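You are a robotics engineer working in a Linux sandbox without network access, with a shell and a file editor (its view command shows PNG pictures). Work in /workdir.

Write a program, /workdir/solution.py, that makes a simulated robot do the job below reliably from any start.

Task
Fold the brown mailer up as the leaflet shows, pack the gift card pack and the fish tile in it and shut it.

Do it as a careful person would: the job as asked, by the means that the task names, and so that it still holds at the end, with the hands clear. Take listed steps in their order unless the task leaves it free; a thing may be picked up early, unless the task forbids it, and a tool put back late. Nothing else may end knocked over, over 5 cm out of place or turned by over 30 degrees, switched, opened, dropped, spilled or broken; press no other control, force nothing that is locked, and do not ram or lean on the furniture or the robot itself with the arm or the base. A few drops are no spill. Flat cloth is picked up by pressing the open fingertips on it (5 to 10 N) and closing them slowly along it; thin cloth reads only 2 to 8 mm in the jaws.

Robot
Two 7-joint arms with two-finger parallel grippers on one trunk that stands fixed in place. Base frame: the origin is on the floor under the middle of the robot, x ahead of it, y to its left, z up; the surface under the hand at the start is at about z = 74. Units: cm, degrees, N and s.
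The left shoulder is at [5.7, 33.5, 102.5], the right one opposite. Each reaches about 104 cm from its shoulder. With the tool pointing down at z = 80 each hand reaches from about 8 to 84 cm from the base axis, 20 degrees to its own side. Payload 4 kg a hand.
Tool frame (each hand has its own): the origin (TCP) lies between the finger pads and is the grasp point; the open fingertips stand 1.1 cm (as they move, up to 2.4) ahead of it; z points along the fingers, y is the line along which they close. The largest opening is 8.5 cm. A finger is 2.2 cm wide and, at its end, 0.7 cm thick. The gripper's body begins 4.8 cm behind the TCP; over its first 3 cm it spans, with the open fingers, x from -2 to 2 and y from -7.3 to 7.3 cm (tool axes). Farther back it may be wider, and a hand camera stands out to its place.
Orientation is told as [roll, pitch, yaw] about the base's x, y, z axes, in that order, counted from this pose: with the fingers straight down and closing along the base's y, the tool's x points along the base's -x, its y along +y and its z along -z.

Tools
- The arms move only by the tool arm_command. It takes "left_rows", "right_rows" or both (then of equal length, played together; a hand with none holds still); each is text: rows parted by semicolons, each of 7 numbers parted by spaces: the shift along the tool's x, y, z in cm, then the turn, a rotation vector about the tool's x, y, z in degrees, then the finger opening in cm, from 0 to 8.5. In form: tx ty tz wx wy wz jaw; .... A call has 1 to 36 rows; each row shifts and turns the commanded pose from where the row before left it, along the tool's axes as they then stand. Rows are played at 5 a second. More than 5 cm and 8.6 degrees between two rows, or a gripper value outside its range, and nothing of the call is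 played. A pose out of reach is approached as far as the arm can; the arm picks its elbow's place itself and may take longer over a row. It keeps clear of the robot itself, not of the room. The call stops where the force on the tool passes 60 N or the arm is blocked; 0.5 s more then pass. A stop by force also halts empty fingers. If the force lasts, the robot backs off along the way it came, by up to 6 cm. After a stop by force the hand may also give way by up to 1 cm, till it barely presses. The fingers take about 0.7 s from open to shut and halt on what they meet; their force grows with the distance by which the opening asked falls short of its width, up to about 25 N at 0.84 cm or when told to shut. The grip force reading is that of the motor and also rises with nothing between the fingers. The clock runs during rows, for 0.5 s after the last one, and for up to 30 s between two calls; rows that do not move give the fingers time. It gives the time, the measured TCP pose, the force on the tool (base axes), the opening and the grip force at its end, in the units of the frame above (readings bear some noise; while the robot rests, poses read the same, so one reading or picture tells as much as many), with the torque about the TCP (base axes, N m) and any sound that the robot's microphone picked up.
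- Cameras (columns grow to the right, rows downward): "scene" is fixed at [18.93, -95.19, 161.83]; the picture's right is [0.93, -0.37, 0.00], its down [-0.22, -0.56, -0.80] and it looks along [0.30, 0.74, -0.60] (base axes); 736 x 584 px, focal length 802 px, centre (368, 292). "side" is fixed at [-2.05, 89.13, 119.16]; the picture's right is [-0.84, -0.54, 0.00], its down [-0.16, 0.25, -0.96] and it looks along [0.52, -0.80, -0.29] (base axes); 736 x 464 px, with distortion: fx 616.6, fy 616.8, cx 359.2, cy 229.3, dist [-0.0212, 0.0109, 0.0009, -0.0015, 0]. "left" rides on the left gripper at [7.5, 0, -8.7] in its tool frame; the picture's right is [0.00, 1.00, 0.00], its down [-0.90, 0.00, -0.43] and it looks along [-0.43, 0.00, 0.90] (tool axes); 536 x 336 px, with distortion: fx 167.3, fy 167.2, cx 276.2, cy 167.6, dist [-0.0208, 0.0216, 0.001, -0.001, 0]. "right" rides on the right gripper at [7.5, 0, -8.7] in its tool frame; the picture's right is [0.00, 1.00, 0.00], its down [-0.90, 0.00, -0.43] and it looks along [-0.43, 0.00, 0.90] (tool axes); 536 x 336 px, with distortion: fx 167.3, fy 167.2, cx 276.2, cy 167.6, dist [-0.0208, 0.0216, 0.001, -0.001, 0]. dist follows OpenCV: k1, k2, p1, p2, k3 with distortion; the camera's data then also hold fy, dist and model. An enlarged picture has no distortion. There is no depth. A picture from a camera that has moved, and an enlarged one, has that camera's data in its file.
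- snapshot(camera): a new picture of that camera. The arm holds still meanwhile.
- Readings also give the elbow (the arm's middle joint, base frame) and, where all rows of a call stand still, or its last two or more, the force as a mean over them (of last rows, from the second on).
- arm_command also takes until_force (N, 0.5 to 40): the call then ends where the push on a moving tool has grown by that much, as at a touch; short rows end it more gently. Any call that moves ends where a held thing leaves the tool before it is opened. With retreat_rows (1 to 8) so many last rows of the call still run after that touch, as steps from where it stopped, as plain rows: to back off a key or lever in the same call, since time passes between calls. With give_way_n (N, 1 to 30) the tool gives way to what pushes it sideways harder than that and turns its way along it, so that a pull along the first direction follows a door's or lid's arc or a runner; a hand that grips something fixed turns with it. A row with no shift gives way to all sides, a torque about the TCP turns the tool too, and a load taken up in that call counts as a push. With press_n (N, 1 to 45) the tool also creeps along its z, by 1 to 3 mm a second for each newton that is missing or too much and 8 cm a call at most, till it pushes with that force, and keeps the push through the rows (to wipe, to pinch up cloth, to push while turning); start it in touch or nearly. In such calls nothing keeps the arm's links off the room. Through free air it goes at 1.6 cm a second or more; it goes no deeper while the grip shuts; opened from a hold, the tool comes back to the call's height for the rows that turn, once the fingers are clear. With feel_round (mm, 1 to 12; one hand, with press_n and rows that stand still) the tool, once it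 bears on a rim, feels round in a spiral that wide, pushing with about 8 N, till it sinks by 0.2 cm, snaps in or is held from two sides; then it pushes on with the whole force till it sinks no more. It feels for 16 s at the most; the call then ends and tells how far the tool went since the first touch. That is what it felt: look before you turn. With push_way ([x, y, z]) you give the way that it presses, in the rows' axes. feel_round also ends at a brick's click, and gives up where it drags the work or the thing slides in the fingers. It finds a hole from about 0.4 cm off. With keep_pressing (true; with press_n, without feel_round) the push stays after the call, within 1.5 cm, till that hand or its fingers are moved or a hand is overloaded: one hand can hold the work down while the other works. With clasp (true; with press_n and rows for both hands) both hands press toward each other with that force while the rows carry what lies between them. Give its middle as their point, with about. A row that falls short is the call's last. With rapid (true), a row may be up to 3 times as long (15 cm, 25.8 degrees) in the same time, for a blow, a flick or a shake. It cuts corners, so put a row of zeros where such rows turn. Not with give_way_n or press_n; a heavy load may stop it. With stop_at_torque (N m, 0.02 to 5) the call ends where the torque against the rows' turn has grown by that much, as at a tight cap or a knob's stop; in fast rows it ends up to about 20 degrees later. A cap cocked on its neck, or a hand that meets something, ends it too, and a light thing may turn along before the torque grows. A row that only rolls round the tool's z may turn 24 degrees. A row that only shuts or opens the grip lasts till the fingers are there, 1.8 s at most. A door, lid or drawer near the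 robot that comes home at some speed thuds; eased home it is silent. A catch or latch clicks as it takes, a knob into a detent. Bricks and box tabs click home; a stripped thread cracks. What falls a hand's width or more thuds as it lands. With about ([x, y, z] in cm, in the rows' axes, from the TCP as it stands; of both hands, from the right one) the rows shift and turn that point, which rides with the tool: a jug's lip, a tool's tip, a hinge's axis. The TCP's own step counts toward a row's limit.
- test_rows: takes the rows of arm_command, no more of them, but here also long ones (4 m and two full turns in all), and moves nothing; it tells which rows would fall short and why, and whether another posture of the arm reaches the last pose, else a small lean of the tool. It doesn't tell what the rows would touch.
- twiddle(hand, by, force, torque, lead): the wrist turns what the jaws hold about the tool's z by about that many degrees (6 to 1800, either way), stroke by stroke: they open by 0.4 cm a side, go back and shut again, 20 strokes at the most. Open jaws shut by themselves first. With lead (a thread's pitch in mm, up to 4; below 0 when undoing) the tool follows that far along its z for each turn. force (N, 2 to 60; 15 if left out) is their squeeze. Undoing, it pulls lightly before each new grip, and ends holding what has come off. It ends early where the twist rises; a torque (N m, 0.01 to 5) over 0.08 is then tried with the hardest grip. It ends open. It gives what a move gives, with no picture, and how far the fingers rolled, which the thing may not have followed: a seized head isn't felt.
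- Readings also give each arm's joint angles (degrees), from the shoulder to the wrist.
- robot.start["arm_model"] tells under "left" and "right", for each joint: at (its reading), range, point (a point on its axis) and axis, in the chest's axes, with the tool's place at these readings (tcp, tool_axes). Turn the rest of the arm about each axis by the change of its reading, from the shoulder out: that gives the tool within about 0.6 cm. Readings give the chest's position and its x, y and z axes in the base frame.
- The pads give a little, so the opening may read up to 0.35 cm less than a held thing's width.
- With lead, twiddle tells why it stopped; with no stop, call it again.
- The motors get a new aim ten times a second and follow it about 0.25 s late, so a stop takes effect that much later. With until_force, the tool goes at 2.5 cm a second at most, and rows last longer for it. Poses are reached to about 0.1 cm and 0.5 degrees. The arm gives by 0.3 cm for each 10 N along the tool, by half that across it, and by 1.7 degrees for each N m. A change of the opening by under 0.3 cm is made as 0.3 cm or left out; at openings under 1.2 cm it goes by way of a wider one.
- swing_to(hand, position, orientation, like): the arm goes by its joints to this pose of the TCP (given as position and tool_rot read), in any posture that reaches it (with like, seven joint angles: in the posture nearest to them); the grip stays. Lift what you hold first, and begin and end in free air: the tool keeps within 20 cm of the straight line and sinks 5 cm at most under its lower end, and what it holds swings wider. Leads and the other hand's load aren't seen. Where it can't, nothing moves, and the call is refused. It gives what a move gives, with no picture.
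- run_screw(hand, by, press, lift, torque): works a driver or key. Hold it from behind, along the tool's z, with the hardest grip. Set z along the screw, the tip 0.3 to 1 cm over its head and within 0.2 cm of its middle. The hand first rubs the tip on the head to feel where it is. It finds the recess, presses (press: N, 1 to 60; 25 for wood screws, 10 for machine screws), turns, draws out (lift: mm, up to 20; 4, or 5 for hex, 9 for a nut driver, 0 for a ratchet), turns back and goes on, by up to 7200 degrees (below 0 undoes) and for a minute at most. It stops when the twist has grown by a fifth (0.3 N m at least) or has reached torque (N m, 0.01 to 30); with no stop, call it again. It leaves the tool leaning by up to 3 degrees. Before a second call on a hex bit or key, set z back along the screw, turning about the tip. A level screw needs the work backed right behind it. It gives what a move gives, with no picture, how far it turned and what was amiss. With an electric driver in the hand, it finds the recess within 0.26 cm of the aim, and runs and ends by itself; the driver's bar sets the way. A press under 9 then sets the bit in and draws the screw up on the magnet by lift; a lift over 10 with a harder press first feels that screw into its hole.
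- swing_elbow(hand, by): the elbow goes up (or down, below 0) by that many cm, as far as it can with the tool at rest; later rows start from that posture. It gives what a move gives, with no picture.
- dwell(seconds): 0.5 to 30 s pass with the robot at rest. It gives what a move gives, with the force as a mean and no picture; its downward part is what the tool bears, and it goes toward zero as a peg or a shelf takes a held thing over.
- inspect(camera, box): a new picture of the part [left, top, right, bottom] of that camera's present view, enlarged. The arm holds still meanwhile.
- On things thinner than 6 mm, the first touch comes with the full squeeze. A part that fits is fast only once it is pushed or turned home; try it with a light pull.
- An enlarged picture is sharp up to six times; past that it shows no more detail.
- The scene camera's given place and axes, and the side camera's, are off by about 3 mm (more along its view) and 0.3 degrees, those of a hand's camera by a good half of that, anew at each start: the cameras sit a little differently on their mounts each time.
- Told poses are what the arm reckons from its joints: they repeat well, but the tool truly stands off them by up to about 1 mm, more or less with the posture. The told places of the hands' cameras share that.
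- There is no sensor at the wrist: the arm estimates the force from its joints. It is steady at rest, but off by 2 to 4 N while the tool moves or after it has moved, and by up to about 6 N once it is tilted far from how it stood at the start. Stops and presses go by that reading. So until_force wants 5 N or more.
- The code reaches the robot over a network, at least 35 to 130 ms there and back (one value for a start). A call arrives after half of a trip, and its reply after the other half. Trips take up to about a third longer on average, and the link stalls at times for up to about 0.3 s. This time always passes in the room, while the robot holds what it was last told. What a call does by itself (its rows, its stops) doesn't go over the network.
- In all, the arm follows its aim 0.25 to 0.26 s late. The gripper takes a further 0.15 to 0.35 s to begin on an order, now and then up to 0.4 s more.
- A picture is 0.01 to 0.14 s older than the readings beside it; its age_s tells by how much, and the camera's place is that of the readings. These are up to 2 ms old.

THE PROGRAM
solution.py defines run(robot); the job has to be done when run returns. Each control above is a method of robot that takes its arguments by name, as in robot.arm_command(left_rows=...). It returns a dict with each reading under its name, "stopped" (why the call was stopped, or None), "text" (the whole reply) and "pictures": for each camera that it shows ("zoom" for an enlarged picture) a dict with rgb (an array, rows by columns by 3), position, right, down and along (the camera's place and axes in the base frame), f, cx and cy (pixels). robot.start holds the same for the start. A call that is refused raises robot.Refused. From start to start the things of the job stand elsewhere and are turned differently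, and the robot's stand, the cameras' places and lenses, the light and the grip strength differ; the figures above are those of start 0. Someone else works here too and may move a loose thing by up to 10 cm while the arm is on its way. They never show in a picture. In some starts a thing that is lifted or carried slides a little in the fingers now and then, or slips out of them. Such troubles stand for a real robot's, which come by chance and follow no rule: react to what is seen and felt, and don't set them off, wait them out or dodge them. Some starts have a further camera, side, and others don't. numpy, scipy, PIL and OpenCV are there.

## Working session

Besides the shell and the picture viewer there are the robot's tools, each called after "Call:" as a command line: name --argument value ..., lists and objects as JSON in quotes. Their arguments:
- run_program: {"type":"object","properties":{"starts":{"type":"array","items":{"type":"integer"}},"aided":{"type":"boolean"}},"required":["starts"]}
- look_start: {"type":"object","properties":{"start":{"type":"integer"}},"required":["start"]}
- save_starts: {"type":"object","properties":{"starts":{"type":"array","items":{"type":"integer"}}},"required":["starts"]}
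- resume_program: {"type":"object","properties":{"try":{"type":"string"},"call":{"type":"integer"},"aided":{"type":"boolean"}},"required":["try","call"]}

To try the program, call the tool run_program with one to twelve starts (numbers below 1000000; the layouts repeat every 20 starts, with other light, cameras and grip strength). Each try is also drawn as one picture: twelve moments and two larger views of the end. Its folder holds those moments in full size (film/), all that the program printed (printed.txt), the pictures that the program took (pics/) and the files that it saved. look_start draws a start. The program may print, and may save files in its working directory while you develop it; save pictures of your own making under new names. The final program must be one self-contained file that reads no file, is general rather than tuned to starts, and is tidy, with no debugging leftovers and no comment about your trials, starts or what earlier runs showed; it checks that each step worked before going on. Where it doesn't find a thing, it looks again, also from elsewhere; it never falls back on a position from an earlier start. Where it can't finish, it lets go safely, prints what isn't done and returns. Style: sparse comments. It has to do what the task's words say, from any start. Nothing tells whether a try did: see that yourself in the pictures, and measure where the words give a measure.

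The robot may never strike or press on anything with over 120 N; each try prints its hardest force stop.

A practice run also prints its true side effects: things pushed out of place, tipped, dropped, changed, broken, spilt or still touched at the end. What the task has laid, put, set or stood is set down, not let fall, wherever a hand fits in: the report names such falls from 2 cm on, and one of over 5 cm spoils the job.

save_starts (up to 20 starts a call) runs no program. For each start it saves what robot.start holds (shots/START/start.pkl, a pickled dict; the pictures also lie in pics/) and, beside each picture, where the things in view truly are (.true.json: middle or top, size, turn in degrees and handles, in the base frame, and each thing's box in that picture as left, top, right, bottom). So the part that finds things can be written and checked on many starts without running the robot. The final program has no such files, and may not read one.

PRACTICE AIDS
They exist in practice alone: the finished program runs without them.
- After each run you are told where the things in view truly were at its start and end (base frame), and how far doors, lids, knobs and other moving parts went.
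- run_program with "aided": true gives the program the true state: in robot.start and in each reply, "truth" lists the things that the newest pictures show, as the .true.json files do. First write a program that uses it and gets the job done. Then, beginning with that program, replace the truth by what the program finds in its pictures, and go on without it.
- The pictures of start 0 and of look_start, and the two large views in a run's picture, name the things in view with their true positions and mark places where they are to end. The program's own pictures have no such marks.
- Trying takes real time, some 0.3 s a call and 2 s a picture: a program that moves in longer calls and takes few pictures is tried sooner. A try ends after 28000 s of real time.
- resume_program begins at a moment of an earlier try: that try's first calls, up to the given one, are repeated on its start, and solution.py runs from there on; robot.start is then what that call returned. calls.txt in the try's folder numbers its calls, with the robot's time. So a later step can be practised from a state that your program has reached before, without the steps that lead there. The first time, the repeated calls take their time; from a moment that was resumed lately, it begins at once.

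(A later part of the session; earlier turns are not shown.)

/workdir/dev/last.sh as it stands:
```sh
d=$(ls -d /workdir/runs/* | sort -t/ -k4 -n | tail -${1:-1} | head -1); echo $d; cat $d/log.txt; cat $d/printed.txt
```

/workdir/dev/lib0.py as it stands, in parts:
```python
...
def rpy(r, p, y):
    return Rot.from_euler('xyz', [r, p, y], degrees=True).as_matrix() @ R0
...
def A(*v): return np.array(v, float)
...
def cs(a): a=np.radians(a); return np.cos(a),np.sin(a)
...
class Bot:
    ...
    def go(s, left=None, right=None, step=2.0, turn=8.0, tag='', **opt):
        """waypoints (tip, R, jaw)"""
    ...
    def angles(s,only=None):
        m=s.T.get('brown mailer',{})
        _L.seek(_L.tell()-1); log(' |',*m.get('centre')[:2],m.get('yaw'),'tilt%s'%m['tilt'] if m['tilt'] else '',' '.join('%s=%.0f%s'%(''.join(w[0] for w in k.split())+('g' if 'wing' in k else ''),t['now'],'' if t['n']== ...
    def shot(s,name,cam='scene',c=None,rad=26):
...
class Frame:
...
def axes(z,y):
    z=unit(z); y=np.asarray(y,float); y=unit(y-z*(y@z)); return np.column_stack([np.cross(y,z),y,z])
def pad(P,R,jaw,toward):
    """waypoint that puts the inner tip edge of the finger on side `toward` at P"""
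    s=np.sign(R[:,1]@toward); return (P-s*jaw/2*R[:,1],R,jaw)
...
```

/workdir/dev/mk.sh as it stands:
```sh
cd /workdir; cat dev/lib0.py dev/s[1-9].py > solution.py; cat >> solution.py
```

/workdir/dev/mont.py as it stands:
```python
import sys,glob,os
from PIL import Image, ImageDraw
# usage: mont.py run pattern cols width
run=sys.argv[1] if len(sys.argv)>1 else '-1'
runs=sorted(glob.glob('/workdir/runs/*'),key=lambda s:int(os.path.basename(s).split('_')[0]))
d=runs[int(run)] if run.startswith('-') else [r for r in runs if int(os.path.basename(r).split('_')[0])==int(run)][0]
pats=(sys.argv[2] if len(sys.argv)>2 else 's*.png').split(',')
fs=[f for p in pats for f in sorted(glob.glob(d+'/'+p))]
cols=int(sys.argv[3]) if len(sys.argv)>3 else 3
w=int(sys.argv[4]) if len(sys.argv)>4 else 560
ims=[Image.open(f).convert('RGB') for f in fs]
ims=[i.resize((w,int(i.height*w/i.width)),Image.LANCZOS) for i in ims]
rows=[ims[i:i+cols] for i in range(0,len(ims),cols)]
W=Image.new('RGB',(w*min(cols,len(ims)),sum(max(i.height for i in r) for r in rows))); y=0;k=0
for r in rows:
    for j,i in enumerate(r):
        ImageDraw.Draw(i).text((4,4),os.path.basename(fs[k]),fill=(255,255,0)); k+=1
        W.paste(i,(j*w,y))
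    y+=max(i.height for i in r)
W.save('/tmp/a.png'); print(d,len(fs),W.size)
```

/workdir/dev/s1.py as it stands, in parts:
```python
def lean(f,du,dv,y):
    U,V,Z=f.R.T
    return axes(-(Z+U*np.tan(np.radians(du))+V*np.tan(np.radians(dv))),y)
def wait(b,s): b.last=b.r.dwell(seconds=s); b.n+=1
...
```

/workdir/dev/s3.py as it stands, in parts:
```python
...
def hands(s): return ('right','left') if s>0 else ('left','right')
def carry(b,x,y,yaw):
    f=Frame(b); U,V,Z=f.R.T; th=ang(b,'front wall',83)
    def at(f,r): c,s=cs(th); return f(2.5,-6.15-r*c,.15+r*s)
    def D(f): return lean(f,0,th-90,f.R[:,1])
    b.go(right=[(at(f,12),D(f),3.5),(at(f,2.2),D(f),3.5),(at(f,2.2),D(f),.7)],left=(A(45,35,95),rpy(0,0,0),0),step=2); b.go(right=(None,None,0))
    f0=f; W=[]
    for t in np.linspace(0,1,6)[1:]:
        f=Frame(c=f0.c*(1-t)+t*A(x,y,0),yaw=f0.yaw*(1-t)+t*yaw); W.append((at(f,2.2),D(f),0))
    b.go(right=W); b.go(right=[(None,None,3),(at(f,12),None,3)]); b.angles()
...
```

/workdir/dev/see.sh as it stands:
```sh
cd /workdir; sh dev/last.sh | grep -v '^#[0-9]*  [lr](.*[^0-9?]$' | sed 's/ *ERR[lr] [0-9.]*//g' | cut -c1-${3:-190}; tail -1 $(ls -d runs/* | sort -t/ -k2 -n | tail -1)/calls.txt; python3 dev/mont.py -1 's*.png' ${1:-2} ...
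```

View /tmp/a.png

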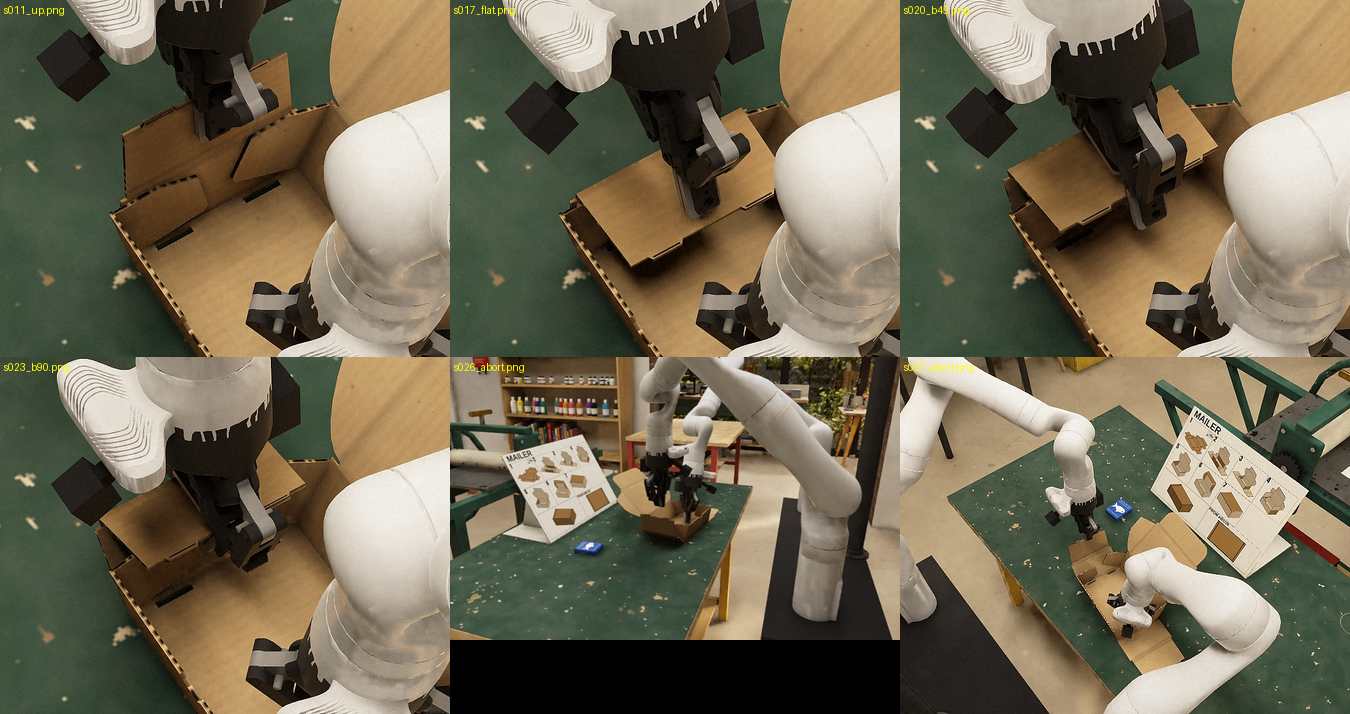

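```bash
cd /workdir; cat > dev/s4.py <<'EOF'
def roll(b,s,f,pics=True):
    U,V,Z=f.R.T; w,h=hands(s); O=s*U
    def D(a): return lean(f,s*a,0,-U)
    def P(u,z): return f(s*u,0,z)
    def pic(n):
        if pics: b.shot(n,c=P(9,4),rad=13)
    def arc(a,r): c,n=cs(a); return P(9.83+r*c,.15+r*n)
    def tips(ui,zi,uo,zo):
        J=np.hypot(uo-ui,zi-zo); return (P((ui+uo)/2,(zi+zo)/2),D(np.degrees(np.arctan2(zi-zo,uo-ui))),J)
    b.go(**{w:[tips(24,12,28,7.5),tips(18.5,8.5,22.5,4)]}); b.angles()
    b.go(**{w:[tips(15.5,8.5,19.5,4),tips(12.5,9,16.5,4.5),tips(9.5,9.3,13.5,4.8)]},step=1,tag='a'); b.angles()
    b.go(**{w:[tips(7.8,9,11.5,4.3),tips(6.6,8.4,10.2,3.6)]},step=.7,tag='b'); b.angles(); pic('b')
    def fin(be,d=3.9,uo=10.0):
        c,n=cs(be); u=9.2-d*c; z=6.3-d*n
        return tips(u,z,uo,np.interp(be,[-30,0,45,90],[3.6,3.3,2.5,2.4]))
    for a0,a1 in ((-25,0),(0,25),(25,50),(50,70),(70,90)):
        b.go(**{w:[fin(a) for a in np.linspace(a0,a1,6)]},tag='b%d'%a1); b.angles()
        if a1 in (25,50,70): pic('b%d'%a1)
    b.go(**{w:[(None,None,.5)]*3},tag='sq'); b.angles(); pic('b90')
    wait(b,3)
    b.go(**{w:[(None,None,3)]*3}); b.angles(); pic('open')
EOF
sh dev/mk.sh <<'EOF'
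def main(b):
    f=Frame(b); s=-1; roll(b,-1,f)
EOF
sed -n 95,100p runs/030_start19/calls.txt
```

```text
95 225.7 s dwell
96 225.8 s snapshot
97 225.9 s inspect
98 229.7 s arm_command
99 232.3 s arm_command
100 234.2 s arm_command
```

Call:
resume_program --try "030_start19" --call 98 --aided true

```text
start 19: the program ran to its end; ended at 255 s after 18 calls; force stops 0; side effects: mailer is still touched; mailer left side is still touched; mailer left inner is still touched; picture: runs/031_start19/film.png
truly, at the start (base frame, cm): brown mailer middle [42.6, 3.7, 74.1], turned -90.0 degrees; gift card pack middle [72.9, -19.5, 74.8], turned 13.0 degrees; brown mailer inside top [43.0, 3.7, 74.3], turned -90.0 degrees; fish tile middle [68.4, 24.0, 74.8], turned 93.0 degrees; brown mailer right back ear middle [51.7, -8.6, 74.1], turned to 0.0 degrees (shut 90.0, open 0.0); brown mailer right inner wall middle [42.5, -16.0, 74.1], turned to 0.0 degrees (shut 90.0, open 0.0); brown mailer right wall top middle [42.6, -12.6, 74.1], turned to 0.0 degrees (shut 90.0, open 0.0); brown mailer left inner wall middle [42.7, 23.3, 74.1], turned to 0.0 degrees (shut 90.0, open 0.0); brown mailer left back ear middle [51.8, 15.8, 74.1], turned to 0.0 degrees (shut 90.0, open 0.0); brown mailer left wall top middle [42.7, 19.9, 74.1], turned to 0.0 degrees (shut 90.0, open 0.0); brown mailer right outer wall middle [42.6, -9.2, 74.1], turned to 0.0 degrees (shut 90.0, open 0.0); brown mailer left outer wall middle [42.7, 16.6, 74.1], turned to 0.0 degrees (shut 90.0, open 0.0); brown mailer right lid wing middle [61.0, -7.4, 74.1], turned to 0.0 degrees (shut 90.0, open 0.0); brown mailer left lid wing middle [61.1, 14.5, 74.1], turned to 0.0 degrees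 (shut 90.0, open 0.0); brown mailer left front ear middle [33.6, 15.9, 74.1], turned to -0.0 degrees (shut 90.0, open 0.0); brown mailer back wall middle [51.9, 3.6, 74.1], turned to -0.0 degrees (shut 90.0, open 0.0)
truly, at the end (base frame, cm): brown mailer middle [47.4, -0.7, 74.1], turned -97.0 degrees; gift card pack middle [72.9, -19.5, 74.8], turned 13.0 degrees; brown mailer inside top [47.8, -0.8, 74.3], turned -97.0 degrees; fish tile middle [68.4, 24.0, 74.8], turned 93.0 degrees; brown mailer left inner wall middle [48.4, 6.3, 79.5], turned to 107.6 degrees (shut 90.0, open 0.0); brown mailer left wall top middle [48.7, 9.0, 80.6], turned to 10.0 degrees (shut 90.0, open 0.0); brown mailer left outer wall middle [48.7, 9.0, 77.2], turned to 89.9 degrees (shut 90.0, open 0.0); brown mailer left front ear middle [44.8, 9.2, 77.5], turned to 89.6 degrees (shut 90.0, open 0.0); brown mailer left back ear middle [53.3, 8.1, 77.9], turned to 89.5 degrees (shut 90.0, open 0.0); brown mailer right front ear middle [42.2, -10.0, 77.5], turned to 81.5 degrees (shut 90.0, open 0.0); brown mailer right back ear middle [50.8, -11.3, 77.8], turned to 77.9 degrees (shut 90.0, open 0.0); brown mailer front wall middle [40.8, 0.1, 77.1], turned to 80.5 degrees (shut 90.0, open 0.0); brown mailer right outer wall middle [45.8, -13.5, 74.2], turned to 0.8 degrees (shut 90.0, open 0.0); brown mailer back wall middle [54.6, -1.7, 77.0], turned to 69.2 degrees (shut 90.0, open 0.0); brown mailer right wall top middle [45.3, -16.9, 74.2], turned to -0.1 degrees (shut 90.0, open 0.0); brown mailer left lid wing middle [61.2, 8.5, 84.3], turned to -0.4 degrees (shut 90.0, open 0.0)
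truly, parts that move: brown mailer right back ear turns from 90 (shut) to 0 (open) degrees: 0 at the start, 0 to 77.9 on the way, 77.9 at the end; brown mailer right inner wall turns from 90 (shut) to 0 (open) degrees: 0 at the start, 0 to 0 on the way, -0 at the end; brown mailer right wall top turns from 90 (shut) to 0 (open) degrees: 0 at the start, -0.1 to 0 on the way, -0.1 at the end; brown mailer left inner wall turns from 90 (shut) to 0 (open) degrees: 0 at the start, 0 to 107.6 on the way, 107.6 at the end; brown mailer left back ear turns from 90 (shut) to 0 (open) degrees: 0 at the start, 0 to 91.6 on the way, 89.5 at the end; brown mailer left wall top turns from 90 (shut) to 0 (open) degrees: 0 at the start, -2.5 to 11.1 on the way, 10 at the end; brown mailer right outer wall turns from 90 (shut) to 0 (open) degrees: 0 at the start, 0 to 0.9 on the way, 0.8 at the end; brown mailer left outer wall turns from 90 (shut) to 0 (open) degrees: 0 at the start, 0 to 90.8 on the way, 89.9 at the end
```

```bash
sh /workdir/dev/see.sh 3 450 260
```

```text
/workdir/runs/031_start19
#1  l(50.13 19.47 80.19) F(1 -0 -0) o6.09   | 47.4 -0.8 -97.0  bw=66 fw=81 lbe=71 lfe=84 liw=27 low=50 lwt=1 l=-22 rbe=78 rfe=82 rlwg=6? row=1
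#2 a l(49.01 10.63 80.93) F(2 -1 1) o6.09   | 47.4 -0.8 -97.0  bw=65 fw=81 lbe=86 lfe=88 liw=35 low=83 lwt=3 l=-22? rbe=78 rfe=82 rlwg=6? row=1
#3 b l(48.63 7.60 79.92) F(2 0 0) o6.09   | 47.4 -0.8 -97.0  bw=65 fw=81 lbe=91 lfe=91 liw=56 low=90 lwt=8 l=-22? rbe=78 rfe=82 rlwg=6? row=1
#6 b0 l(48.56 6.75 78.76) F(2 0 1) o5.53   | 47.4 -0.8 -97.0  bw=65 fw=81 lbe=90 lfe=90 liw=88 low=90 lwt=11 l=-22? rbe=78 rfe=82 rlwg=6? row=1
#7 b25 l(48.58 6.72 78.44) F(-1 -1 14) o4.83   | 47.4 -0.8 -97.0  bw=65 fw=80 lbe=92 lfe=93 liw=100 low=91 lwt=9 l=-22? rbe=78 rfe=82 rlwg=6? row=1
#9 b50 l(48.58 6.82 78.59) F(-4 1 29) o4.55 | 47.4 -0.8 -97.0  bw=66 fw=80 lbe=90 lfe=90 liw=104 low=90 lwt=7 l=-22? rbe=78 rfe=82 rlwg=6? row=1
#11 b70 l(48.64 6.88 78.81) F(-7 -5 36) o4.38 | 47.4 -0.8 -97.0  bw=67 fw=80 lbe=90 lfe=90 liw=105 low=90 lwt=8 l=-22? rbe=78 rfe=82 rlwg=6? row=1
#13 b90 l(48.62 6.92 78.82) F(-9 -11 38) o4.27 | 47.4 -0.8 -97.0  bw=67 fw=80 lbe=90 lfe=90 liw=106 low=90 lwt=9 l=-22? rbe=78 rfe=82 rlwg=6? row=1
#14 sq l(48.63 6.94 78.82) F(-8 -12 37) o4.27 | 47.4 -0.8 -97.0  bw=68 fw=80 lbe=90 lfe=90 liw=106 low=90 lwt=10 l=-22? rbe=78 rfe=82 rlwg=6? row=1
#17  l(48.66 7.02 78.76) F(-8 -13 38) o4.23 | 47.4 -0.7 -97.0  bw=69 fw=80 lbe=90 lfe=90 liw=108 low=90 lwt=10 l=-22 rbe=78 rfe=82 rlwg=6? row=1
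116 255.2 s inspect
/workdir/runs/031_start19 6 (1350, 714)
```

View /tmp/a.png

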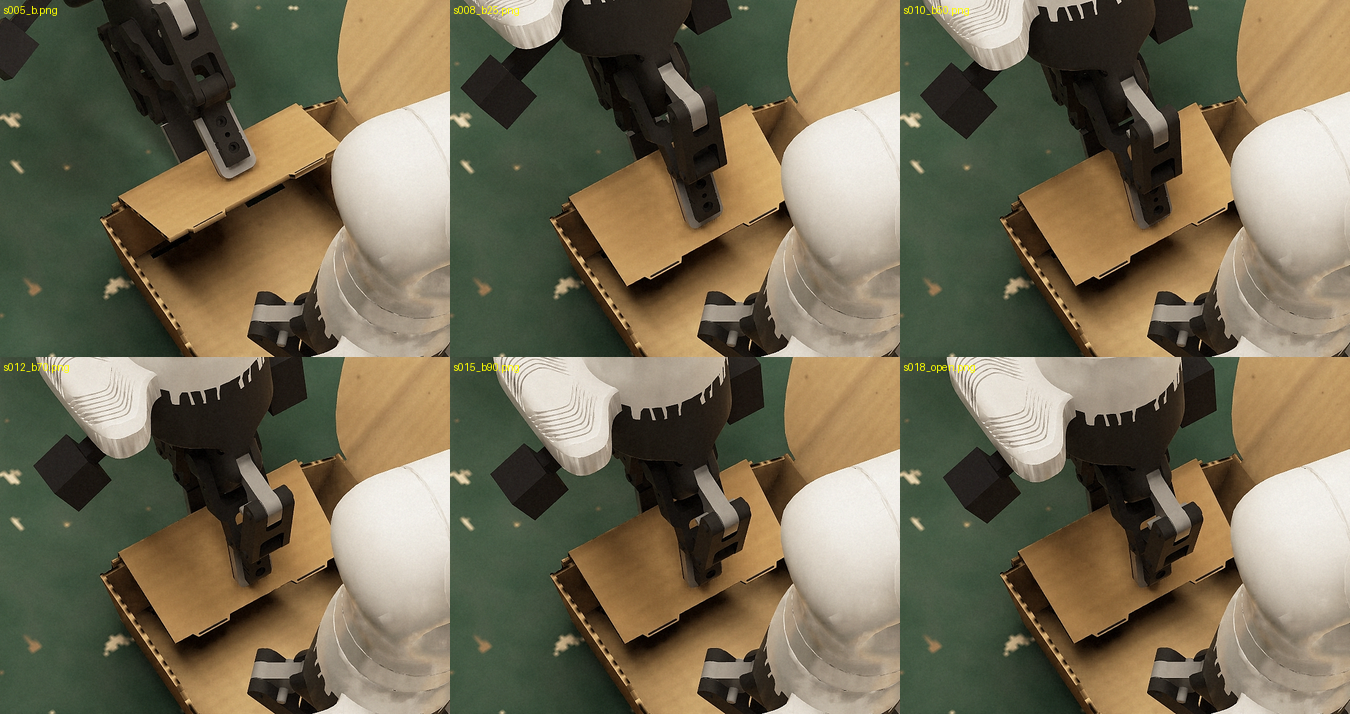

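```bash
cd /workdir; cat > dev/s2.py <<'EOF'
def back(b,top=152):
    f=Frame(b); U,V,Z=f.R.T
    L=lean(f,-12,-15,-U); u=0; hp=(0,-2); J=5
    def D(a): return lean(f,0,a,V)
    def at(th,r,off=.15): c,s=cs(th); return f(u,24.2+r*c+off*s,.15+r*s-off*c)
    b.go(right=[(f(u+8,12,16),D(0),J),(f(u,27,8),D(5),J),pad(f(u,30.4,2),D(7),J,V)],left=[(f(*hp,14),L,0),(f(*hp,8),L,0),(f(*hp,1.8),L,0)],step=3)
    b.go(left=(f(*hp,-.8),L,0),right=pad(f(u,30.4,-.15),D(7),J,V),step=.5)
    b.go(right=pad(f(u,29.6-1.1,-.1),D(7),J,V),step=.25); b.angles()
    b.go(right=[pad(at(a,4.3-.003*a),D(7),J,V) for a in np.arange(3,55,3)],tag='54'); b.angles()
    b.go(right=[pad(at(a,r),D(d),J,V) for a,r,d in ((62,4.1,10),(70,4.1,10),(80,4,10))],tag='80'); b.angles()
    def T(th,l,d=2.0,tau=90):
        c,s=cs(th); c2,s2=cs(th+l); c3,s3=cs(tau)
        return (f(u,6.15+6.08*c+11.97*c2+d*c3,.15+6.08*s+11.97*s2+d*s3),D(90-tau),0)
    b.go(right=[pad(at(85,3.7),D(5),2,V),(T(0,0)[0],D(0),.7)],step=1); b.go(right=(None,None,0)); b.angles()
    b.go(right=[T(a,0) for a in np.arange(5,66,5)],tag='up'); b.angles(); wait(b,3)
    b.go(right=[T(a,0) for a in np.arange(60,2,-5)]+[T(2,0)],tag='down'); b.angles()
    for p in ((10,-13),(15,-20),(22,-31),(30,-43),(45,-62)):
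        b.go(right=[T(*p)],step=.4,tag=str(p)); b.angles()
    for a0,a1 in ((45,90),(90,125),(125,140),(140,top)):
        b.go(right=[T(a,np.interp(a,[45,60,150],[-62,-70,-77])) for a in np.linspace(a0,a1,7)],tag='w%d'%a1); b.angles()
    b.shot('ob',cam='side',c=f(0,2,10),rad=22); b.angles()
    wait(b,5)
    b.go(right=[T(a,np.interp(a,[88,150],[-45,-77])) for a in np.linspace(top,90,8)]); b.angles()
    b.go(right=[(None,None,4),(T(90,-45,9)[0],None,4)]); b.angles()
    b.go(left=[(f(*hp,14),L,0),(f(-25,-2,20),rpy(0,0,0),0)],right=[(f(10,12,25),None,4),(f(28,5,22),rpy(0,0,0),0)],step=3); b.angles()
    b.shot('lid',cam='side',c=f(0,2,10),rad=24); b.angles()
EOF
sh dev/mk.sh <<'EOF'
def main(b): back(b)
EOF
```

```text
(no output)
```

Call:
resume_program --try "021_start19" --call 15 --aided true

```text
start 19: the program ran to its end; ended at 59 s after 10 calls; force stops 0; side effects: mailer is still touched; picture: runs/032_start19/film.png
truly, at the start (base frame, cm): brown mailer middle [42.6, 3.7, 74.1], turned -90.0 degrees; gift card pack middle [72.9, -19.5, 74.8], turned 13.0 degrees; brown mailer inside top [43.0, 3.7, 74.3], turned -90.0 degrees; fish tile middle [68.4, 24.0, 74.8], turned 93.0 degrees; brown mailer right back ear middle [51.7, -8.6, 74.1], turned to 0.0 degrees (shut 90.0, open 0.0); brown mailer right inner wall middle [42.5, -16.0, 74.1], turned to 0.0 degrees (shut 90.0, open 0.0); brown mailer right wall top middle [42.6, -12.6, 74.1], turned to 0.0 degrees (shut 90.0, open 0.0); brown mailer left inner wall middle [42.7, 23.3, 74.1], turned to 0.0 degrees (shut 90.0, open 0.0); brown mailer left back ear middle [51.8, 15.8, 74.1], turned to 0.0 degrees (shut 90.0, open 0.0); brown mailer left wall top middle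 [42.7, 19.9, 74.1], turned to 0.0 degrees (shut 90.0, open 0.0); brown mailer right outer wall middle [42.6, -9.2, 74.1], turned to 0.0 degrees (shut 90.0, open 0.0); brown mailer left outer wall middle [42.7, 16.6, 74.1], turned to 0.0 degrees (shut 90.0, open 0.0); brown mailer right lid wing middle [61.0, -7.4, 74.1], turned to 0.0 degrees (shut 90.0, open 0.0); brown mailer left lid wing middle [61.1, 14.5, 74.1], turned to 0.0 degrees (shut 90.0, open 0.0); brown mailer left front ear middle [33.6, 15.9, 74.1], turned to -0.0 degrees (shut 90.0, open 0.0); brown mailer back wall middle [51.9, 3.6, 74.1], turned to -0.0 degrees (shut 90.0, open 0.0)
truly, at the end (base frame, cm): brown mailer middle [38.2, -0.2, 74.1], turned -91.0 degrees; gift card pack middle [72.9, -19.5, 74.8], turned 13.0 degrees; brown mailer inside top [38.6, -0.2, 74.3], turned -91.0 degrees; fish tile middle [68.4, 24.0, 74.8], turned 93.0 degrees; brown mailer front wall middle [31.9, -0.1, 77.2], turned to 87.3 degrees (shut 90.0, open 0.0); brown mailer tuck flap middle [64.5, -0.4, 75.9], turned to 40.8 degrees (shut 90.0, open 0.0); brown mailer lid middle [56.4, -0.4, 74.2], turned to -0.0 degrees (shut 90.0, open 0.0); brown mailer back wall middle [47.4, -0.3, 74.2], turned to 0.0 degrees (shut 90.0, open 0.0); brown mailer left front ear middle [31.4, 12.1, 77.0], turned to -13.2 degrees (shut 90.0, open 0.0); brown mailer left outer wall middle [38.3, 12.7, 74.2], turned to 0.2 degrees (shut 90.0, open 0.0); brown mailer right front ear middle [31.1, -12.2, 77.0], turned to -13.2 degrees (shut 90.0, open 0.0); brown mailer right outer wall middle [38.0, -13.1, 74.2], turned to 0.1 degrees (shut 90.0, open 0.0); brown mailer left lid wing middle [56.7, 10.6, 74.2], turned to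 0.2 degrees (shut 90.0, open 0.0); brown mailer left wall top middle [38.4, 16.1, 74.2], turned to -0.0 degrees (shut 90.0, open 0.0); brown mailer right lid wing middle [56.4, -11.3, 74.2], turned to 0.2 degrees (shut 90.0, open 0.0); brown mailer left back ear middle [47.4, 12.0, 74.2], turned to 0.2 degrees (shut 90.0, open 0.0)
truly, parts that move: brown mailer right back ear turns from 90 (shut) to 0 (open) degrees: 0 at the start, 0 to 0.4 on the way, 0.4 at the end; brown mailer right inner wall turns from 90 (shut) to 0 (open) degrees: 0 at the start, 0 to 0 on the way, 0 at the end; brown mailer right wall top turns from 90 (shut) to 0 (open) degrees: 0 at the start, 0 to 0 on the way, -0 at the end; brown mailer left inner wall turns from 90 (shut) to 0 (open) degrees: 0 at the start, 0 to 0 on the way, -0 at the end; brown mailer left back ear turns from 90 (shut) to 0 (open) degrees: 0 at the start, 0 to 0.2 on the way, 0.2 at the end; brown mailer left wall top turns from 90 (shut) to 0 (open) degrees: 0 at the start, 0 to 0 on the way, -0 at the end; brown mailer right outer wall turns from 90 (shut) to 0 (open) degrees: 0 at the start, 0 to 0.1 on the way, 0.1 at the end; brown mailer left outer wall turns from 90 (shut) to 0 (open) degrees: 0 at the start, 0 to 0.2 on the way, 0.2 at the end
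```

```bash
sh /workdir/dev/see.sh 2 500 200
```

```text
/workdir/runs/032_start19
#2  l(36.49 -0.02 74.49) F(-4 7 30) r(66.21 0.01 74.29) F(-0 -1 5) o5.00
#3  r(65.24 -0.18 74.38) F(15 1 1) o5.14 | 38.2 -0.1 -91.0  fw=87 lfe=-13 rfe=-13
#4 54 r(63.38 -0.29 78.31) F(12 -1 7) o5.14 | 38.2 -0.2 -91.0  fw=87 lfe=-13 rfe=-13 tf=48
#5 80 r(61.77 -0.26 79.49) F(9 -4 14) o5.11 | 38.2 -0.2 -91.0  fw=87 lfe=-13 rfe=-13 tf=68
#6  r(64.48 -0.27 78.70) F(17 -3 30) o1.01
#7  r(64.48 -0.27 78.98) F(17 -4 31) o0.07 | 38.2 -0.2 -91.0  fw=87 lfe=-13 rfe=-13 tf=66
#8 up r(61.32 0.01 82.21) F(1 1 1) STOP stopped in row 5 (right hand): the held thing left the tool; the comma
ABORT stopped [37.4, 38.3, -16.7, 126.5, 103.5, 13.6, 31.0] [23.1, 57.6, -20.1, 53.1, 17.7, 71.8, 50.2]
25 58.6 s snapshot
/workdir/runs/032_start19 2 (1000, 396)
```

View /tmp/a.png

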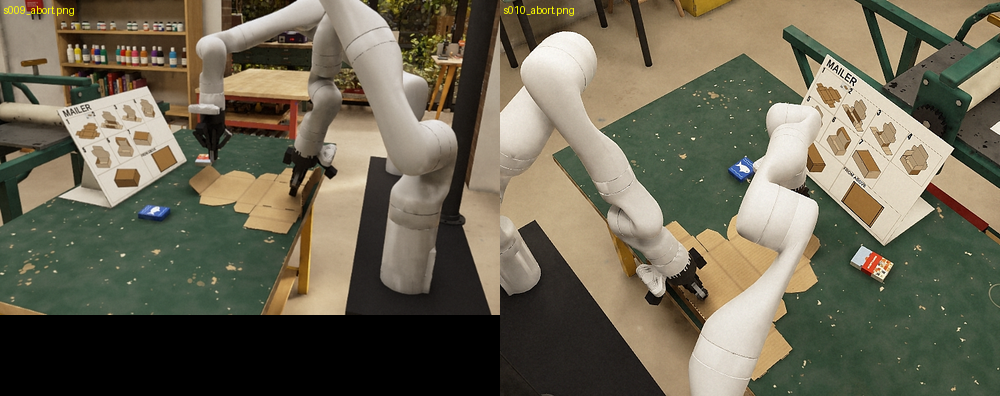

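```bash
cd /workdir; python3 - <<'EOF'
s=open('dev/s2.py').read()
a=s.index("    b.go(right=[(f(u+8"); e=s.index("    def T(")
s=s[:a]+'''    b.go(right=[(f(u+8,12,16),D(0),J),(f(u,27,8),D(5),J)],left=[(f(*hp,14),L,0),(f(*hp,8),L,0),(f(*hp,1.8),L,0)],step=3)
    b.go(left=(f(*hp,-.8),L,0),step=.5)
    turn_up(b,'right',f(0,24.2,0),V,5.4,V)
'''+s[e:]
s=s.replace("    b.go(right=[pad(at(85,3.7),D(5),2,V),(T(0,0)[0],D(0),.7)],step=1); b.go(right=(None,None,0)); b.angles()\n","")
s='''def turn_up(b,w,H,O,L,y,J=4.5,d=2.0):
    Z=A(0,0,1)
    def D(a): c,s=cs(a); return axes(-(Z*c+O*s),y)
    def P(r,z,a=7,j=J): return pad(H+O*r+Z*z,D(a),j,O)
    def at(th,r): c,s=cs(th); return P(r*c+.15*s,.15+r*s-.15*c)
    b.go(**{w:[P(L+.9,6),P(L+.9,1.5)]},step=2)
    b.go(**{w:P(L+.9,-.15)},step=.5)
    b.go(**{w:P(L-1.1,-.1)},step=.25); b.angles()
    b.go(**{w:[at(a,L-1.1-.003*a) for a in np.arange(3,58,3)]},tag='57'); b.angles(); wait(b,2)
    b.go(**{w:[P(L*.75+.5,L*.6),P(L+.6,2.5,10),P(L+.6,.7,14)]},step=1); b.angles()
    b.go(**{w:[P(2.5,1,14),P(1,1.6,10),P(.2,d+.1,0),P(.3,d+.1,0,.7)]},step=.6); b.angles()
    b.go(**{w:(H+Z*(d+.15),D(0),0)}); b.angles()
'''+s
open('dev/s2.py','w').write(s)
EOF
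sh dev/mk.sh <<'EOF'
def main(b): back(b)
EOF
```

```text
(no output)
```

Call:
resume_program --try "021_start19" --call 15 --aided true

```text
start 19: the program ran to its end; ended at 60 s after 10 calls; force stops 0; side effects: mailer is still touched; picture: runs/033_start19/film.png
truly, at the start (base frame, cm): brown mailer middle [42.6, 3.7, 74.1], turned -90.0 degrees; gift card pack middle [72.9, -19.5, 74.8], turned 13.0 degrees; brown mailer inside top [43.0, 3.7, 74.3], turned -90.0 degrees; fish tile middle [68.4, 24.0, 74.8], turned 93.0 degrees; brown mailer right back ear middle [51.7, -8.6, 74.1], turned to 0.0 degrees (shut 90.0, open 0.0); brown mailer right inner wall middle [42.5, -16.0, 74.1], turned to 0.0 degrees (shut 90.0, open 0.0); brown mailer right wall top middle [42.6, -12.6, 74.1], turned to 0.0 degrees (shut 90.0, open 0.0); brown mailer left inner wall middle [42.7, 23.3, 74.1], turned to 0.0 degrees (shut 90.0, open 0.0); brown mailer left back ear middle [51.8, 15.8, 74.1], turned to 0.0 degrees (shut 90.0, open 0.0); brown mailer left wall top middle [42.7, 19.9, 74.1], turned to 0.0 degrees (shut 90.0, open 0.0); brown mailer right outer wall middle [42.6, -9.2, 74.1], turned to 0.0 degrees (shut 90.0, open 0.0); brown mailer left outer wall middle [42.7, 16.6, 74.1], turned to 0.0 degrees (shut 90.0, open 0.0); brown mailer right lid wing middle [61.0, -7.4, 74.1], turned to 0.0 degrees (shut 90.0, open 0.0); brown mailer left lid wing middle [61.1, 14.5, 74.1], turned to 0.0 degrees (shut 90.0, open 0.0); brown mailer left front ear middle [33.6, 15.9, 74.1], turned to -0.0 degrees (shut 90.0, open 0.0); brown mailer back wall middle [51.9, 3.6, 74.1], turned to -0.0 degrees (shut 90.0, open 0.0)
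truly, at the end (base frame, cm): brown mailer middle [38.2, -0.2, 74.1], turned -91.0 degrees; gift card pack middle [72.9, -19.5, 74.8], turned 13.0 degrees; brown mailer inside top [38.6, -0.2, 74.3], turned -91.0 degrees; fish tile middle [68.4, 24.0, 74.8], turned 93.0 degrees; brown mailer front wall middle [31.9, -0.1, 77.2], turned to 87.3 degrees (shut 90.0, open 0.0); brown mailer tuck flap middle [64.8, -0.5, 75.3], turned to 24.3 degrees (shut 90.0, open 0.0); brown mailer lid middle [56.4, -0.4, 74.1], turned to -0.0 degrees (shut 90.0, open 0.0); brown mailer back wall middle [47.4, -0.3, 74.1], turned to -0.0 degrees (shut 90.0, open 0.0); brown mailer left front ear middle [31.4, 12.1, 77.0], turned to -13.2 degrees (shut 90.0, open 0.0); brown mailer left outer wall middle [38.3, 12.7, 74.2], turned to 0.2 degrees (shut 90.0, open 0.0); brown mailer right front ear middle [31.1, -12.3, 77.0], turned to -13.2 degrees (shut 90.0, open 0.0); brown mailer right outer wall middle [38.0, -13.1, 74.2], turned to 0.1 degrees (shut 90.0, open 0.0); brown mailer left lid wing middle [56.6, 10.6, 74.2], turned to 0.1 degrees (shut 90.0, open 0.0); brown mailer right lid wing middle [56.4, -11.4, 74.2], turned to 0.2 degrees (shut 90.0, open 0.0); brown mailer left wall top middle [38.4, 16.1, 74.2], turned to -0.0 degrees (shut 90.0, open 0.0); brown mailer left back ear middle [47.4, 11.9, 74.2], turned to 0.2 degrees (shut 90.0, open 0.0)
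truly, parts that move: brown mailer right back ear turns from 90 (shut) to 0 (open) degrees: 0 at the start, 0 to 0.4 on the way, 0.4 at the end; brown mailer right inner wall turns from 90 (shut) to 0 (open) degrees: 0 at the start, 0 to 0 on the way, 0 at the end; brown mailer right wall top turns from 90 (shut) to 0 (open) degrees: 0 at the start, 0 to 0 on the way, -0 at the end; brown mailer left inner wall turns from 90 (shut) to 0 (open) degrees: 0 at the start, 0 to 0 on the way, -0 at the end; brown mailer left back ear turns from 90 (shut) to 0 (open) degrees: 0 at the start, 0 to 0.2 on the way, 0.2 at the end; brown mailer left wall top turns from 90 (shut) to 0 (open) degrees: 0 at the start, 0 to 0 on the way, -0 at the end; brown mailer right outer wall turns from 90 (shut) to 0 (open) degrees: 0 at the start, 0 to 0.1 on the way, 0.1 at the end; brown mailer left outer wall turns from 90 (shut) to 0 (open) degrees: 0 at the start, 0 to 0.2 on the way, 0.2 at the end
```

```bash
sh /workdir/dev/see.sh 2 500 200
```

```text
/workdir/runs/033_start19
#2  l(36.56 -0.01 74.50) F(-4 6 29)
#3  r(66.58 -0.07 75.61) F(-0 2 2) o4.48
#4  r(66.58 0.06 74.26) F(-1 0 6) o4.51
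#5  r(65.49 -0.20 74.38) F(15 3 1) o4.69 | 38.3 -0.1 -90.0  fw=87 lfe=-13 rfe=-13
#6 57 r(63.50 -0.30 78.40) F(10 -3 7) o4.65 | 38.2 -0.2 -91.0  fw=87 lfe=-13 rfe=-13 tf=49
#8  r(65.83 -0.03 76.86) F(0 -0 2) o4.48  ['right hand out of reach, approached as far as the arm can: row 5 (row 5: joint 4 at its end (1 is at the shoulder); short by 0.4 cm and 1.0 degrees)']
ABORT short [37.6, 38.5, -16.5, 126.5, 104.3, 13.5, 30.1] [26.4, 83.8, -19.9, 2.7, 15.5, 102.1, 62.2]
25 60.5 s snapshot
/workdir/runs/033_start19 2 (1000, 396)
```

View /tmp/a.png

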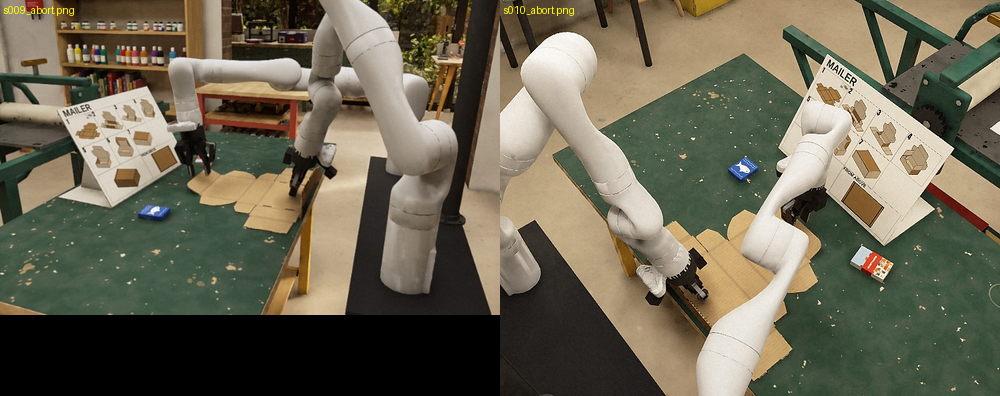

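```bash
cd /workdir; sed -i 's/left=(A(45,35,95),rpy(0,0,0),0),step=2); b.go(right=(None,None,0))/left=(A(45,25,95),rpy(0,0,0),0),step=2); b.go(right=(None,None,0))/' dev/s3.py; sh dev/mk.sh <<'EOF'
def main(b): carry(b,38.3,-11,-100); back(b)
EOF
```

```text
(no output)
```

Call:
resume_program --try "021_start19" --call 15 --aided true

```text
start 19: the program ran to its end; ended at 113 s after 33 calls; force stops 0; side effects: none; picture: runs/034_start19/film.png
truly, at the start (base frame, cm): brown mailer middle [42.6, 3.7, 74.1], turned -90.0 degrees; gift card pack middle [72.9, -19.5, 74.8], turned 13.0 degrees; brown mailer inside top [43.0, 3.7, 74.3], turned -90.0 degrees; fish tile middle [68.4, 24.0, 74.8], turned 93.0 degrees; brown mailer right back ear middle [51.7, -8.6, 74.1], turned to 0.0 degrees (shut 90.0, open 0.0); brown mailer right inner wall middle [42.5, -16.0, 74.1], turned to 0.0 degrees (shut 90.0, open 0.0); brown mailer right wall top middle [42.6, -12.6, 74.1], turned to 0.0 degrees (shut 90.0, open 0.0); brown mailer left inner wall middle [42.7, 23.3, 74.1], turned to 0.0 degrees (shut 90.0, open 0.0); brown mailer left back ear middle [51.8, 15.8, 74.1], turned to 0.0 degrees (shut 90.0, open 0.0); brown mailer left wall top middle [42.7, 19.9, 74.1], turned to 0.0 degrees (shut 90.0, open 0.0); brown mailer right outer wall middle [42.6, -9.2, 74.1], turned to 0.0 degrees (shut 90.0, open 0.0); brown mailer left outer wall middle [42.7, 16.6, 74.1], turned to 0.0 degrees (shut 90.0, open 0.0); brown mailer right lid wing middle [61.0, -7.4, 74.1], turned to 0.0 degrees (shut 90.0, open 0.0); brown mailer left lid wing middle [61.1, 14.5, 74.1], turned to 0.0 degrees (shut 90.0, open 0.0); brown mailer left front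 ear middle [33.6, 15.9, 74.1], turned to -0.0 degrees (shut 90.0, open 0.0); brown mailer back wall middle [51.9, 3.6, 74.1], turned to -0.0 degrees (shut 90.0, open 0.0)
truly, at the end (base frame, cm): brown mailer middle [38.3, -11.1, 74.2], turned -100.0 degrees; gift card pack middle [72.7, -19.8, 74.8], turned 3.0 degrees; brown mailer inside top [38.7, -11.2, 74.3], turned -100.0 degrees; fish tile middle [68.4, 24.0, 74.8], turned 93.0 degrees; brown mailer left inner wall middle [41.7, 8.2, 74.2], turned to -0.0 degrees (shut 90.0, open 0.0); brown mailer left front ear middle [33.6, 2.1, 77.0], turned to -13.2 degrees (shut 90.0, open 0.0); brown mailer left wall top middle [41.1, 4.9, 74.2], turned to -0.0 degrees (shut 90.0, open 0.0); brown mailer left outer wall middle [40.5, 1.6, 74.2], turned to 0.1 degrees (shut 90.0, open 0.0); brown mailer right inner wall middle [34.9, -30.4, 74.2], turned to -0.0 degrees (shut 90.0, open 0.0); brown mailer right wall top middle [35.5, -27.2, 74.2], turned to -0.0 degrees (shut 90.0, open 0.0); brown mailer left back ear middle [49.4, -0.7, 74.2], turned to 0.1 degrees (shut 90.0, open 0.0); brown mailer right outer wall middle [36.1, -23.8, 74.2], turned to 0.1 degrees (shut 90.0, open 0.0); brown mailer right front ear middle [29.4, -21.9, 77.0], turned to -13.2 degrees (shut 90.0, open 0.0); brown mailer right back ear middle [45.1, -24.7, 74.2], turned to 0.4 degrees (shut 90.0, open 0.0); brown mailer front wall middle [32.1, -10.0, 77.2], turned to 87.2 degrees (shut 90.0, open 0.0); brown mailer right lid wing middle [54.5, -25.1, 74.2], turned to 0.2 degrees (shut 90.0, open 0.0)
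truly, parts that move: brown mailer right back ear turns from 90 (shut) to 0 (open) degrees: 0 at the start, 0 to 0.4 on the way, 0.4 at the end; brown mailer right inner wall turns from 90 (shut) to 0 (open) degrees: 0 at the start, 0 to 0 on the way, -0 at the end; brown mailer right wall top turns from 90 (shut) to 0 (open) degrees: 0 at the start, 0 to 0 on the way, -0 at the end; brown mailer left inner wall turns from 90 (shut) to 0 (open) degrees: 0 at the start, 0 to 0 on the way, -0 at the end; brown mailer left back ear turns from 90 (shut) to 0 (open) degrees: 0 at the start, 0 to 0.1 on the way, 0.1 at the end; brown mailer left wall top turns from 90 (shut) to 0 (open) degrees: 0 at the start, 0 to 0 on the way, -0 at the end; brown mailer right outer wall turns from 90 (shut) to 0 (open) degrees: 0 at the start, 0 to 0.2 on the way, 0.1 at the end; brown mailer left outer wall turns from 90 (shut) to 0 (open) degrees: 0 at the start, 0 to 0.1 on the way, 0.1 at the end
```

```bash
sh /workdir/dev/see.sh 2 500 200
```

```text
/workdir/runs/034_start19
#4  r(31.20 -12.33 86.11) F(-0 -0 0) o3.01   | 38.3 -11.1 -100.0  fw=87 lfe=-13 rfe=-13
#6  l(36.63 -10.81 74.49) F(-2 8 26)
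#7  r(66.13 -16.04 75.65) F(-0 1 3) o4.48
#8  r(66.63 -16.10 75.18) F(2 0 15) o4.65
#9  r(64.47 -15.85 74.55) F(4 -1 7) o4.55 | 38.3 -11.1 -100.0  fw=87 lfe=-13 rfe=-13
#10 57 r(62.21 -15.34 77.70) F(1 -0 1) o4.48 | 38.3 -11.1 -100.0  fw=87 lfe=-13 rfe=-13
#12  r(65.81 -16.04 75.11) F(-1 -0 2) o4.48 | 38.3 -11.1 -100.0  fw=87 lfe=-13 rfe=-13
#13  r(62.03 -15.37 76.00) F(-1 1 2) o0.59 | 38.3 -11.1 -100.0  fw=87 lfe=-13 rfe=-13
#14  r(62.08 -15.39 76.03) F(-1 1 2) | 38.3 -11.1 -100.0  fw=87 lfe=-13 rfe=-13
#15 up r(51.85 -13.59 92.33) F(0 1 2) | 38.3 -11.1 -100.0  fw=87 lfe=-13 rfe=-13
#17 down r(62.09 -15.40 76.70) F(-0 0 2) | 38.4 -11.2 -100.0  fw=87 lfe=-13 rfe=-13
#18 (10, -13) r(62.04 -15.35 76.47) F(1 1 3) | 38.4 -11.2 -100.0  fw=87 lfe=-13 rfe=-13
#19 (15, -20) r(61.86 -15.36 76.64) F(1 0 2) | 38.4 -11.2 -100.0  fw=87 lfe=-13 rfe=-13
#20 (22, -31) r(61.48 -15.26 76.51) F(0 0 2) | 38.4 -11.2 -100.0  fw=87 lfe=-13 rfe=-13
#21 (30, -43) r(61.05 -15.20 76.41) F(1 0 2) | 38.4 -11.2 -100.0  fw=87 lfe=-13 rfe=-13
#22 (45, -62) r(59.77 -14.97 76.74) F(1 -0 2) | 38.4 -11.2 -100.0  fw=87 lfe=-13 rfe=-13
#23 w90 r(55.47 -14.17 85.68) F(0 -0 2) | 38.4 -11.2 -100.0  fw=87 lfe=-13 rfe=-13
#24 w125 r(48.46 -12.96 90.14) F(1 1 1) | 38.4 -11.2 -100.0  fw=87 lfe=-13 rfe=-13
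#25 w140 r(44.92 -12.32 90.60) F(0 1 0) | 38.4 -11.2 -100.0  fw=87 lfe=-13 rfe=-13
#26 w152 r(42.04 -11.82 90.39) F(2 1 2) | 38.4 -11.2 -100.0  fw=87 lfe=-13 rfe=-13 | 38.4 -11.2 -100.0  fw=87 lfe=-13 rfe=-13
#30  r(52.83 -13.71 90.41) F(-2 1 2) | 38.4 -11.2 -100.0  fw=87 lfe=-13 rfe=-13
#31  r(52.57 -13.61 97.58) F(-0 2 -0) o3.99 | 38.4 -11.2 -100.0  fw=87 lfe=-13 rfe=-13
#32  l(40.85 13.89 94.04) F(2 0 -1) r(38.34 -39.61 95.99) F(-0 1 1)   | 38.3 -11.1 -100.0  fw=87 lfe=-13 rfe=-13 | 38.3 -11.1 -100.0  fw=87 lfe=-13 rfe=-13
48 113.2 s inspect
/workdir/runs/034_start19 2 (1000, 313)
```

View /tmp/a.png

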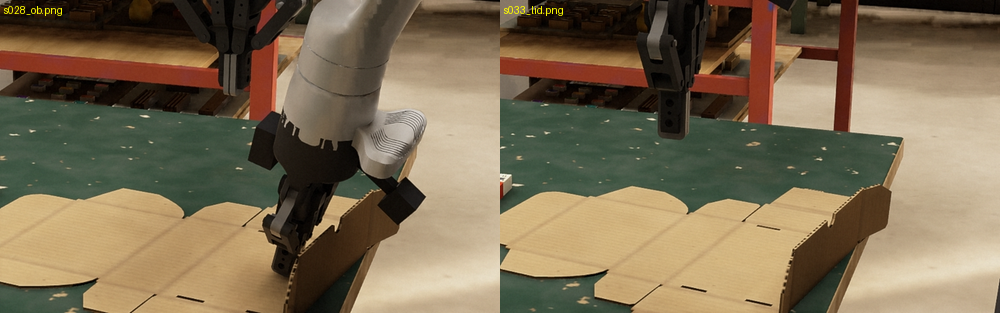

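```bash
cd /workdir; python3 - <<'EOF'
import json,glob,numpy as np
for i in range(20):
    T={}
    for f in glob.glob(f'shots/{i}/pics/*.true.json'):
        d=json.load(open(f)); d=d if isinstance(d,list) else d.get('things',d)
        for t in d: T[t['name']]=t
    if i==0: print(T['gift card pack'],T['fish tile'])
    print(i,*['%s(%.0f,%.0f,%.0f)'%(k[0],*T[k]['centre'][:2],T[k]['yaw']) for k in ('brown mailer','gift card pack','fish tile') if k in T])
EOF
ls dev; sed -n 1,40p dev/rect.py
```

```text
{'name': 'gift card pack', 'centre': [70.9, -26.1, 74.8], 'size': [5.5, 8.8, 1.6], 'yaw': 165.0, 'tilt': 0, 'foot_top_z': [74.0, 75.6], 'box': [-25, 235, 38, 263]} {'name': 'fish tile', 'centre': [73.5, 25.4, 74.8], 'size': [5.4, 6.8, 1.6], 'yaw': 180.0, 'tilt': 0, 'foot_top_z': [74.0, 75.6]}
0 b(49,-6,-32) g(71,-26,165) f(74,25,180)
1 b(54,7,152) g(38,-29,17) f(49,33,-170)
2 b(38,1,-72) g(71,-24,106) f(42,23,-53)
3 b(53,0,172) g(56,-41,65) f(63,20,98)
4 b(44,-3,-97) g(49,-37,-31) f(61,35,-131)
5 b(38,4,-100) g(52,-25,130) f(64,27,140)
6 b(41,2,-104) g(60,-27,-113) f(56,25,28)
7 b(52,-10,101) g(41,-36,124) f(54,23,-63)
8 b(41,6,155) g(49,-33,156) f(60,28,-49)
9 b(43,17,-94) g(66,-18,42) f(58,34,-36)
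10 b(39,12,-115) g(56,-21,-65) f(54,43,126)
11 b(36,-2,-109) g(44,-30,77) f(66,26,-112)
12 b(45,-4,-74) g(64,-24,-36) f(56,34,-133)
13 b(40,11,-76) g(64,-4,128) f(49,33,-159)
14 b(47,20,-123) g(62,-13,169) f(56,46,113)
15 b(33,5,-118) g(61,-25,-162) f(54,29,-87)
16 b(47,-1,-82) g(61,-31,-83) f(59,24,-2)
17 b(39,-6,-71) g(59,-29,-33) f(61,26,-172)
18 b(56,-12,2) g(60,-35,-9) f(69,25,-136)
19 b(43,4,-90) g(73,-20,13) f(68,24,93)
e1.py
e2.py
e3.py
e4.py
e5.py
e6.py
geom.py
last.sh
lib0.py
mk.sh
mont.py
over.py
rect.py
s1.py
s2.py
s3.py
s4.py
see.sh
import json,pickle,cv2,sys
import numpy as np
from PIL import Image
def proj(p,P):
    d=P-np.array(p['position']); x=d@np.array(p['right']); y=d@np.array(p['down']); z=d@np.array(p['along'])
    x=x/z;y=y/z
    if 'dist' in p:
        k1,k2,p1,p2,k3=p['dist']; r2=x*x+y*y; f=1+k1*r2+k2*r2*r2+k3*r2**3
        x,y=x*f+2*p1*x*y+p2*(r2+2*x*x), y*f+p1*(r2+2*y*y)+2*p2*x*y
    return p['f']*x+p['cx'], p.get('fy',p['f'])*y+p['cy']
if __name__=='__main__':
    p=json.load(open('runs/002_start6/pics/006_zoom.json')); rgb=np.array(Image.open('runs/002_start6/pics/006_zoom.png').convert('RGB'))
    c=np.array([40.7,1.7]); a=np.radians(-104)
    s=30
    U,V=np.meshgrid(np.arange(-25*s,25*s)/s,np.arange(32*s,-15*s,-1)/s)
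    P=np.stack([c[0]+U*np.cos(a)-V*np.sin(a),c[1]+U*np.sin(a)+V*np.cos(a),U*0+74.3],-1)
    x,y=proj(p,P)
    im=cv2.remap(rgb,x.astype('f4')-.5,y.astype('f4')-.5,cv2.INTER_CUBIC)
    for u in range(-25,26,5):
        cv2.line(im,((u+25)*s,0),((u+25)*s,47*s),(0,255,255),1); cv2.putText(im,str(u),((u+25)*s+2,15),0,.5,(255,255,255))
    for v in range(-15,32,5):
        cv2.line(im,(0,(32-v)*s),(50*s,(32-v)*s),(0,255,255),1); cv2.putText(im,str(v),(2,(32-v)*s),0,.5,(255,255,255))
    Image.fromarray(im).save('/tmp/a.png')
```

```bash
cd /workdir; cat > dev/s5.py <<'EOF'
def move_item(b,name,h,to,yaw,z=0,hi=9):
    t=b.T[name]; p=A(*t['centre'][:2],73.97); g=(t['yaw']+90+90)%180-90
    R=rpy(0,0,g); R2=rpy(0,0,yaw); Z=A(0,0,1); q=A(*to,73.97+z)
    b.go(**{h:[(p+Z*12,R,8),(p+Z*.35,R,8)]},step=3); b.go(**{h:(None,None,5.4)}); b.go(**{h:(None,None,4.6)},tag='grip')
    b.go(**{h:[(p+Z*hi,R,None),(q+Z*hi,R2,None),(q+Z*.5,R2,None)]},step=3,tag='put')
    b.go(**{h:[(None,None,6.5),(q+Z*14,R2,6.5)]},step=3)
EOF
sh dev/mk.sh <<'EOF'
def main(b):
    b.shot('a'); move_item(b,'gift card pack','right',(52,-50),0); move_item(b,'fish tile','left',(52,48),0)
    carry(b,38.3,-11,-100); back(b)
EOF
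```

```text
(no output)
```

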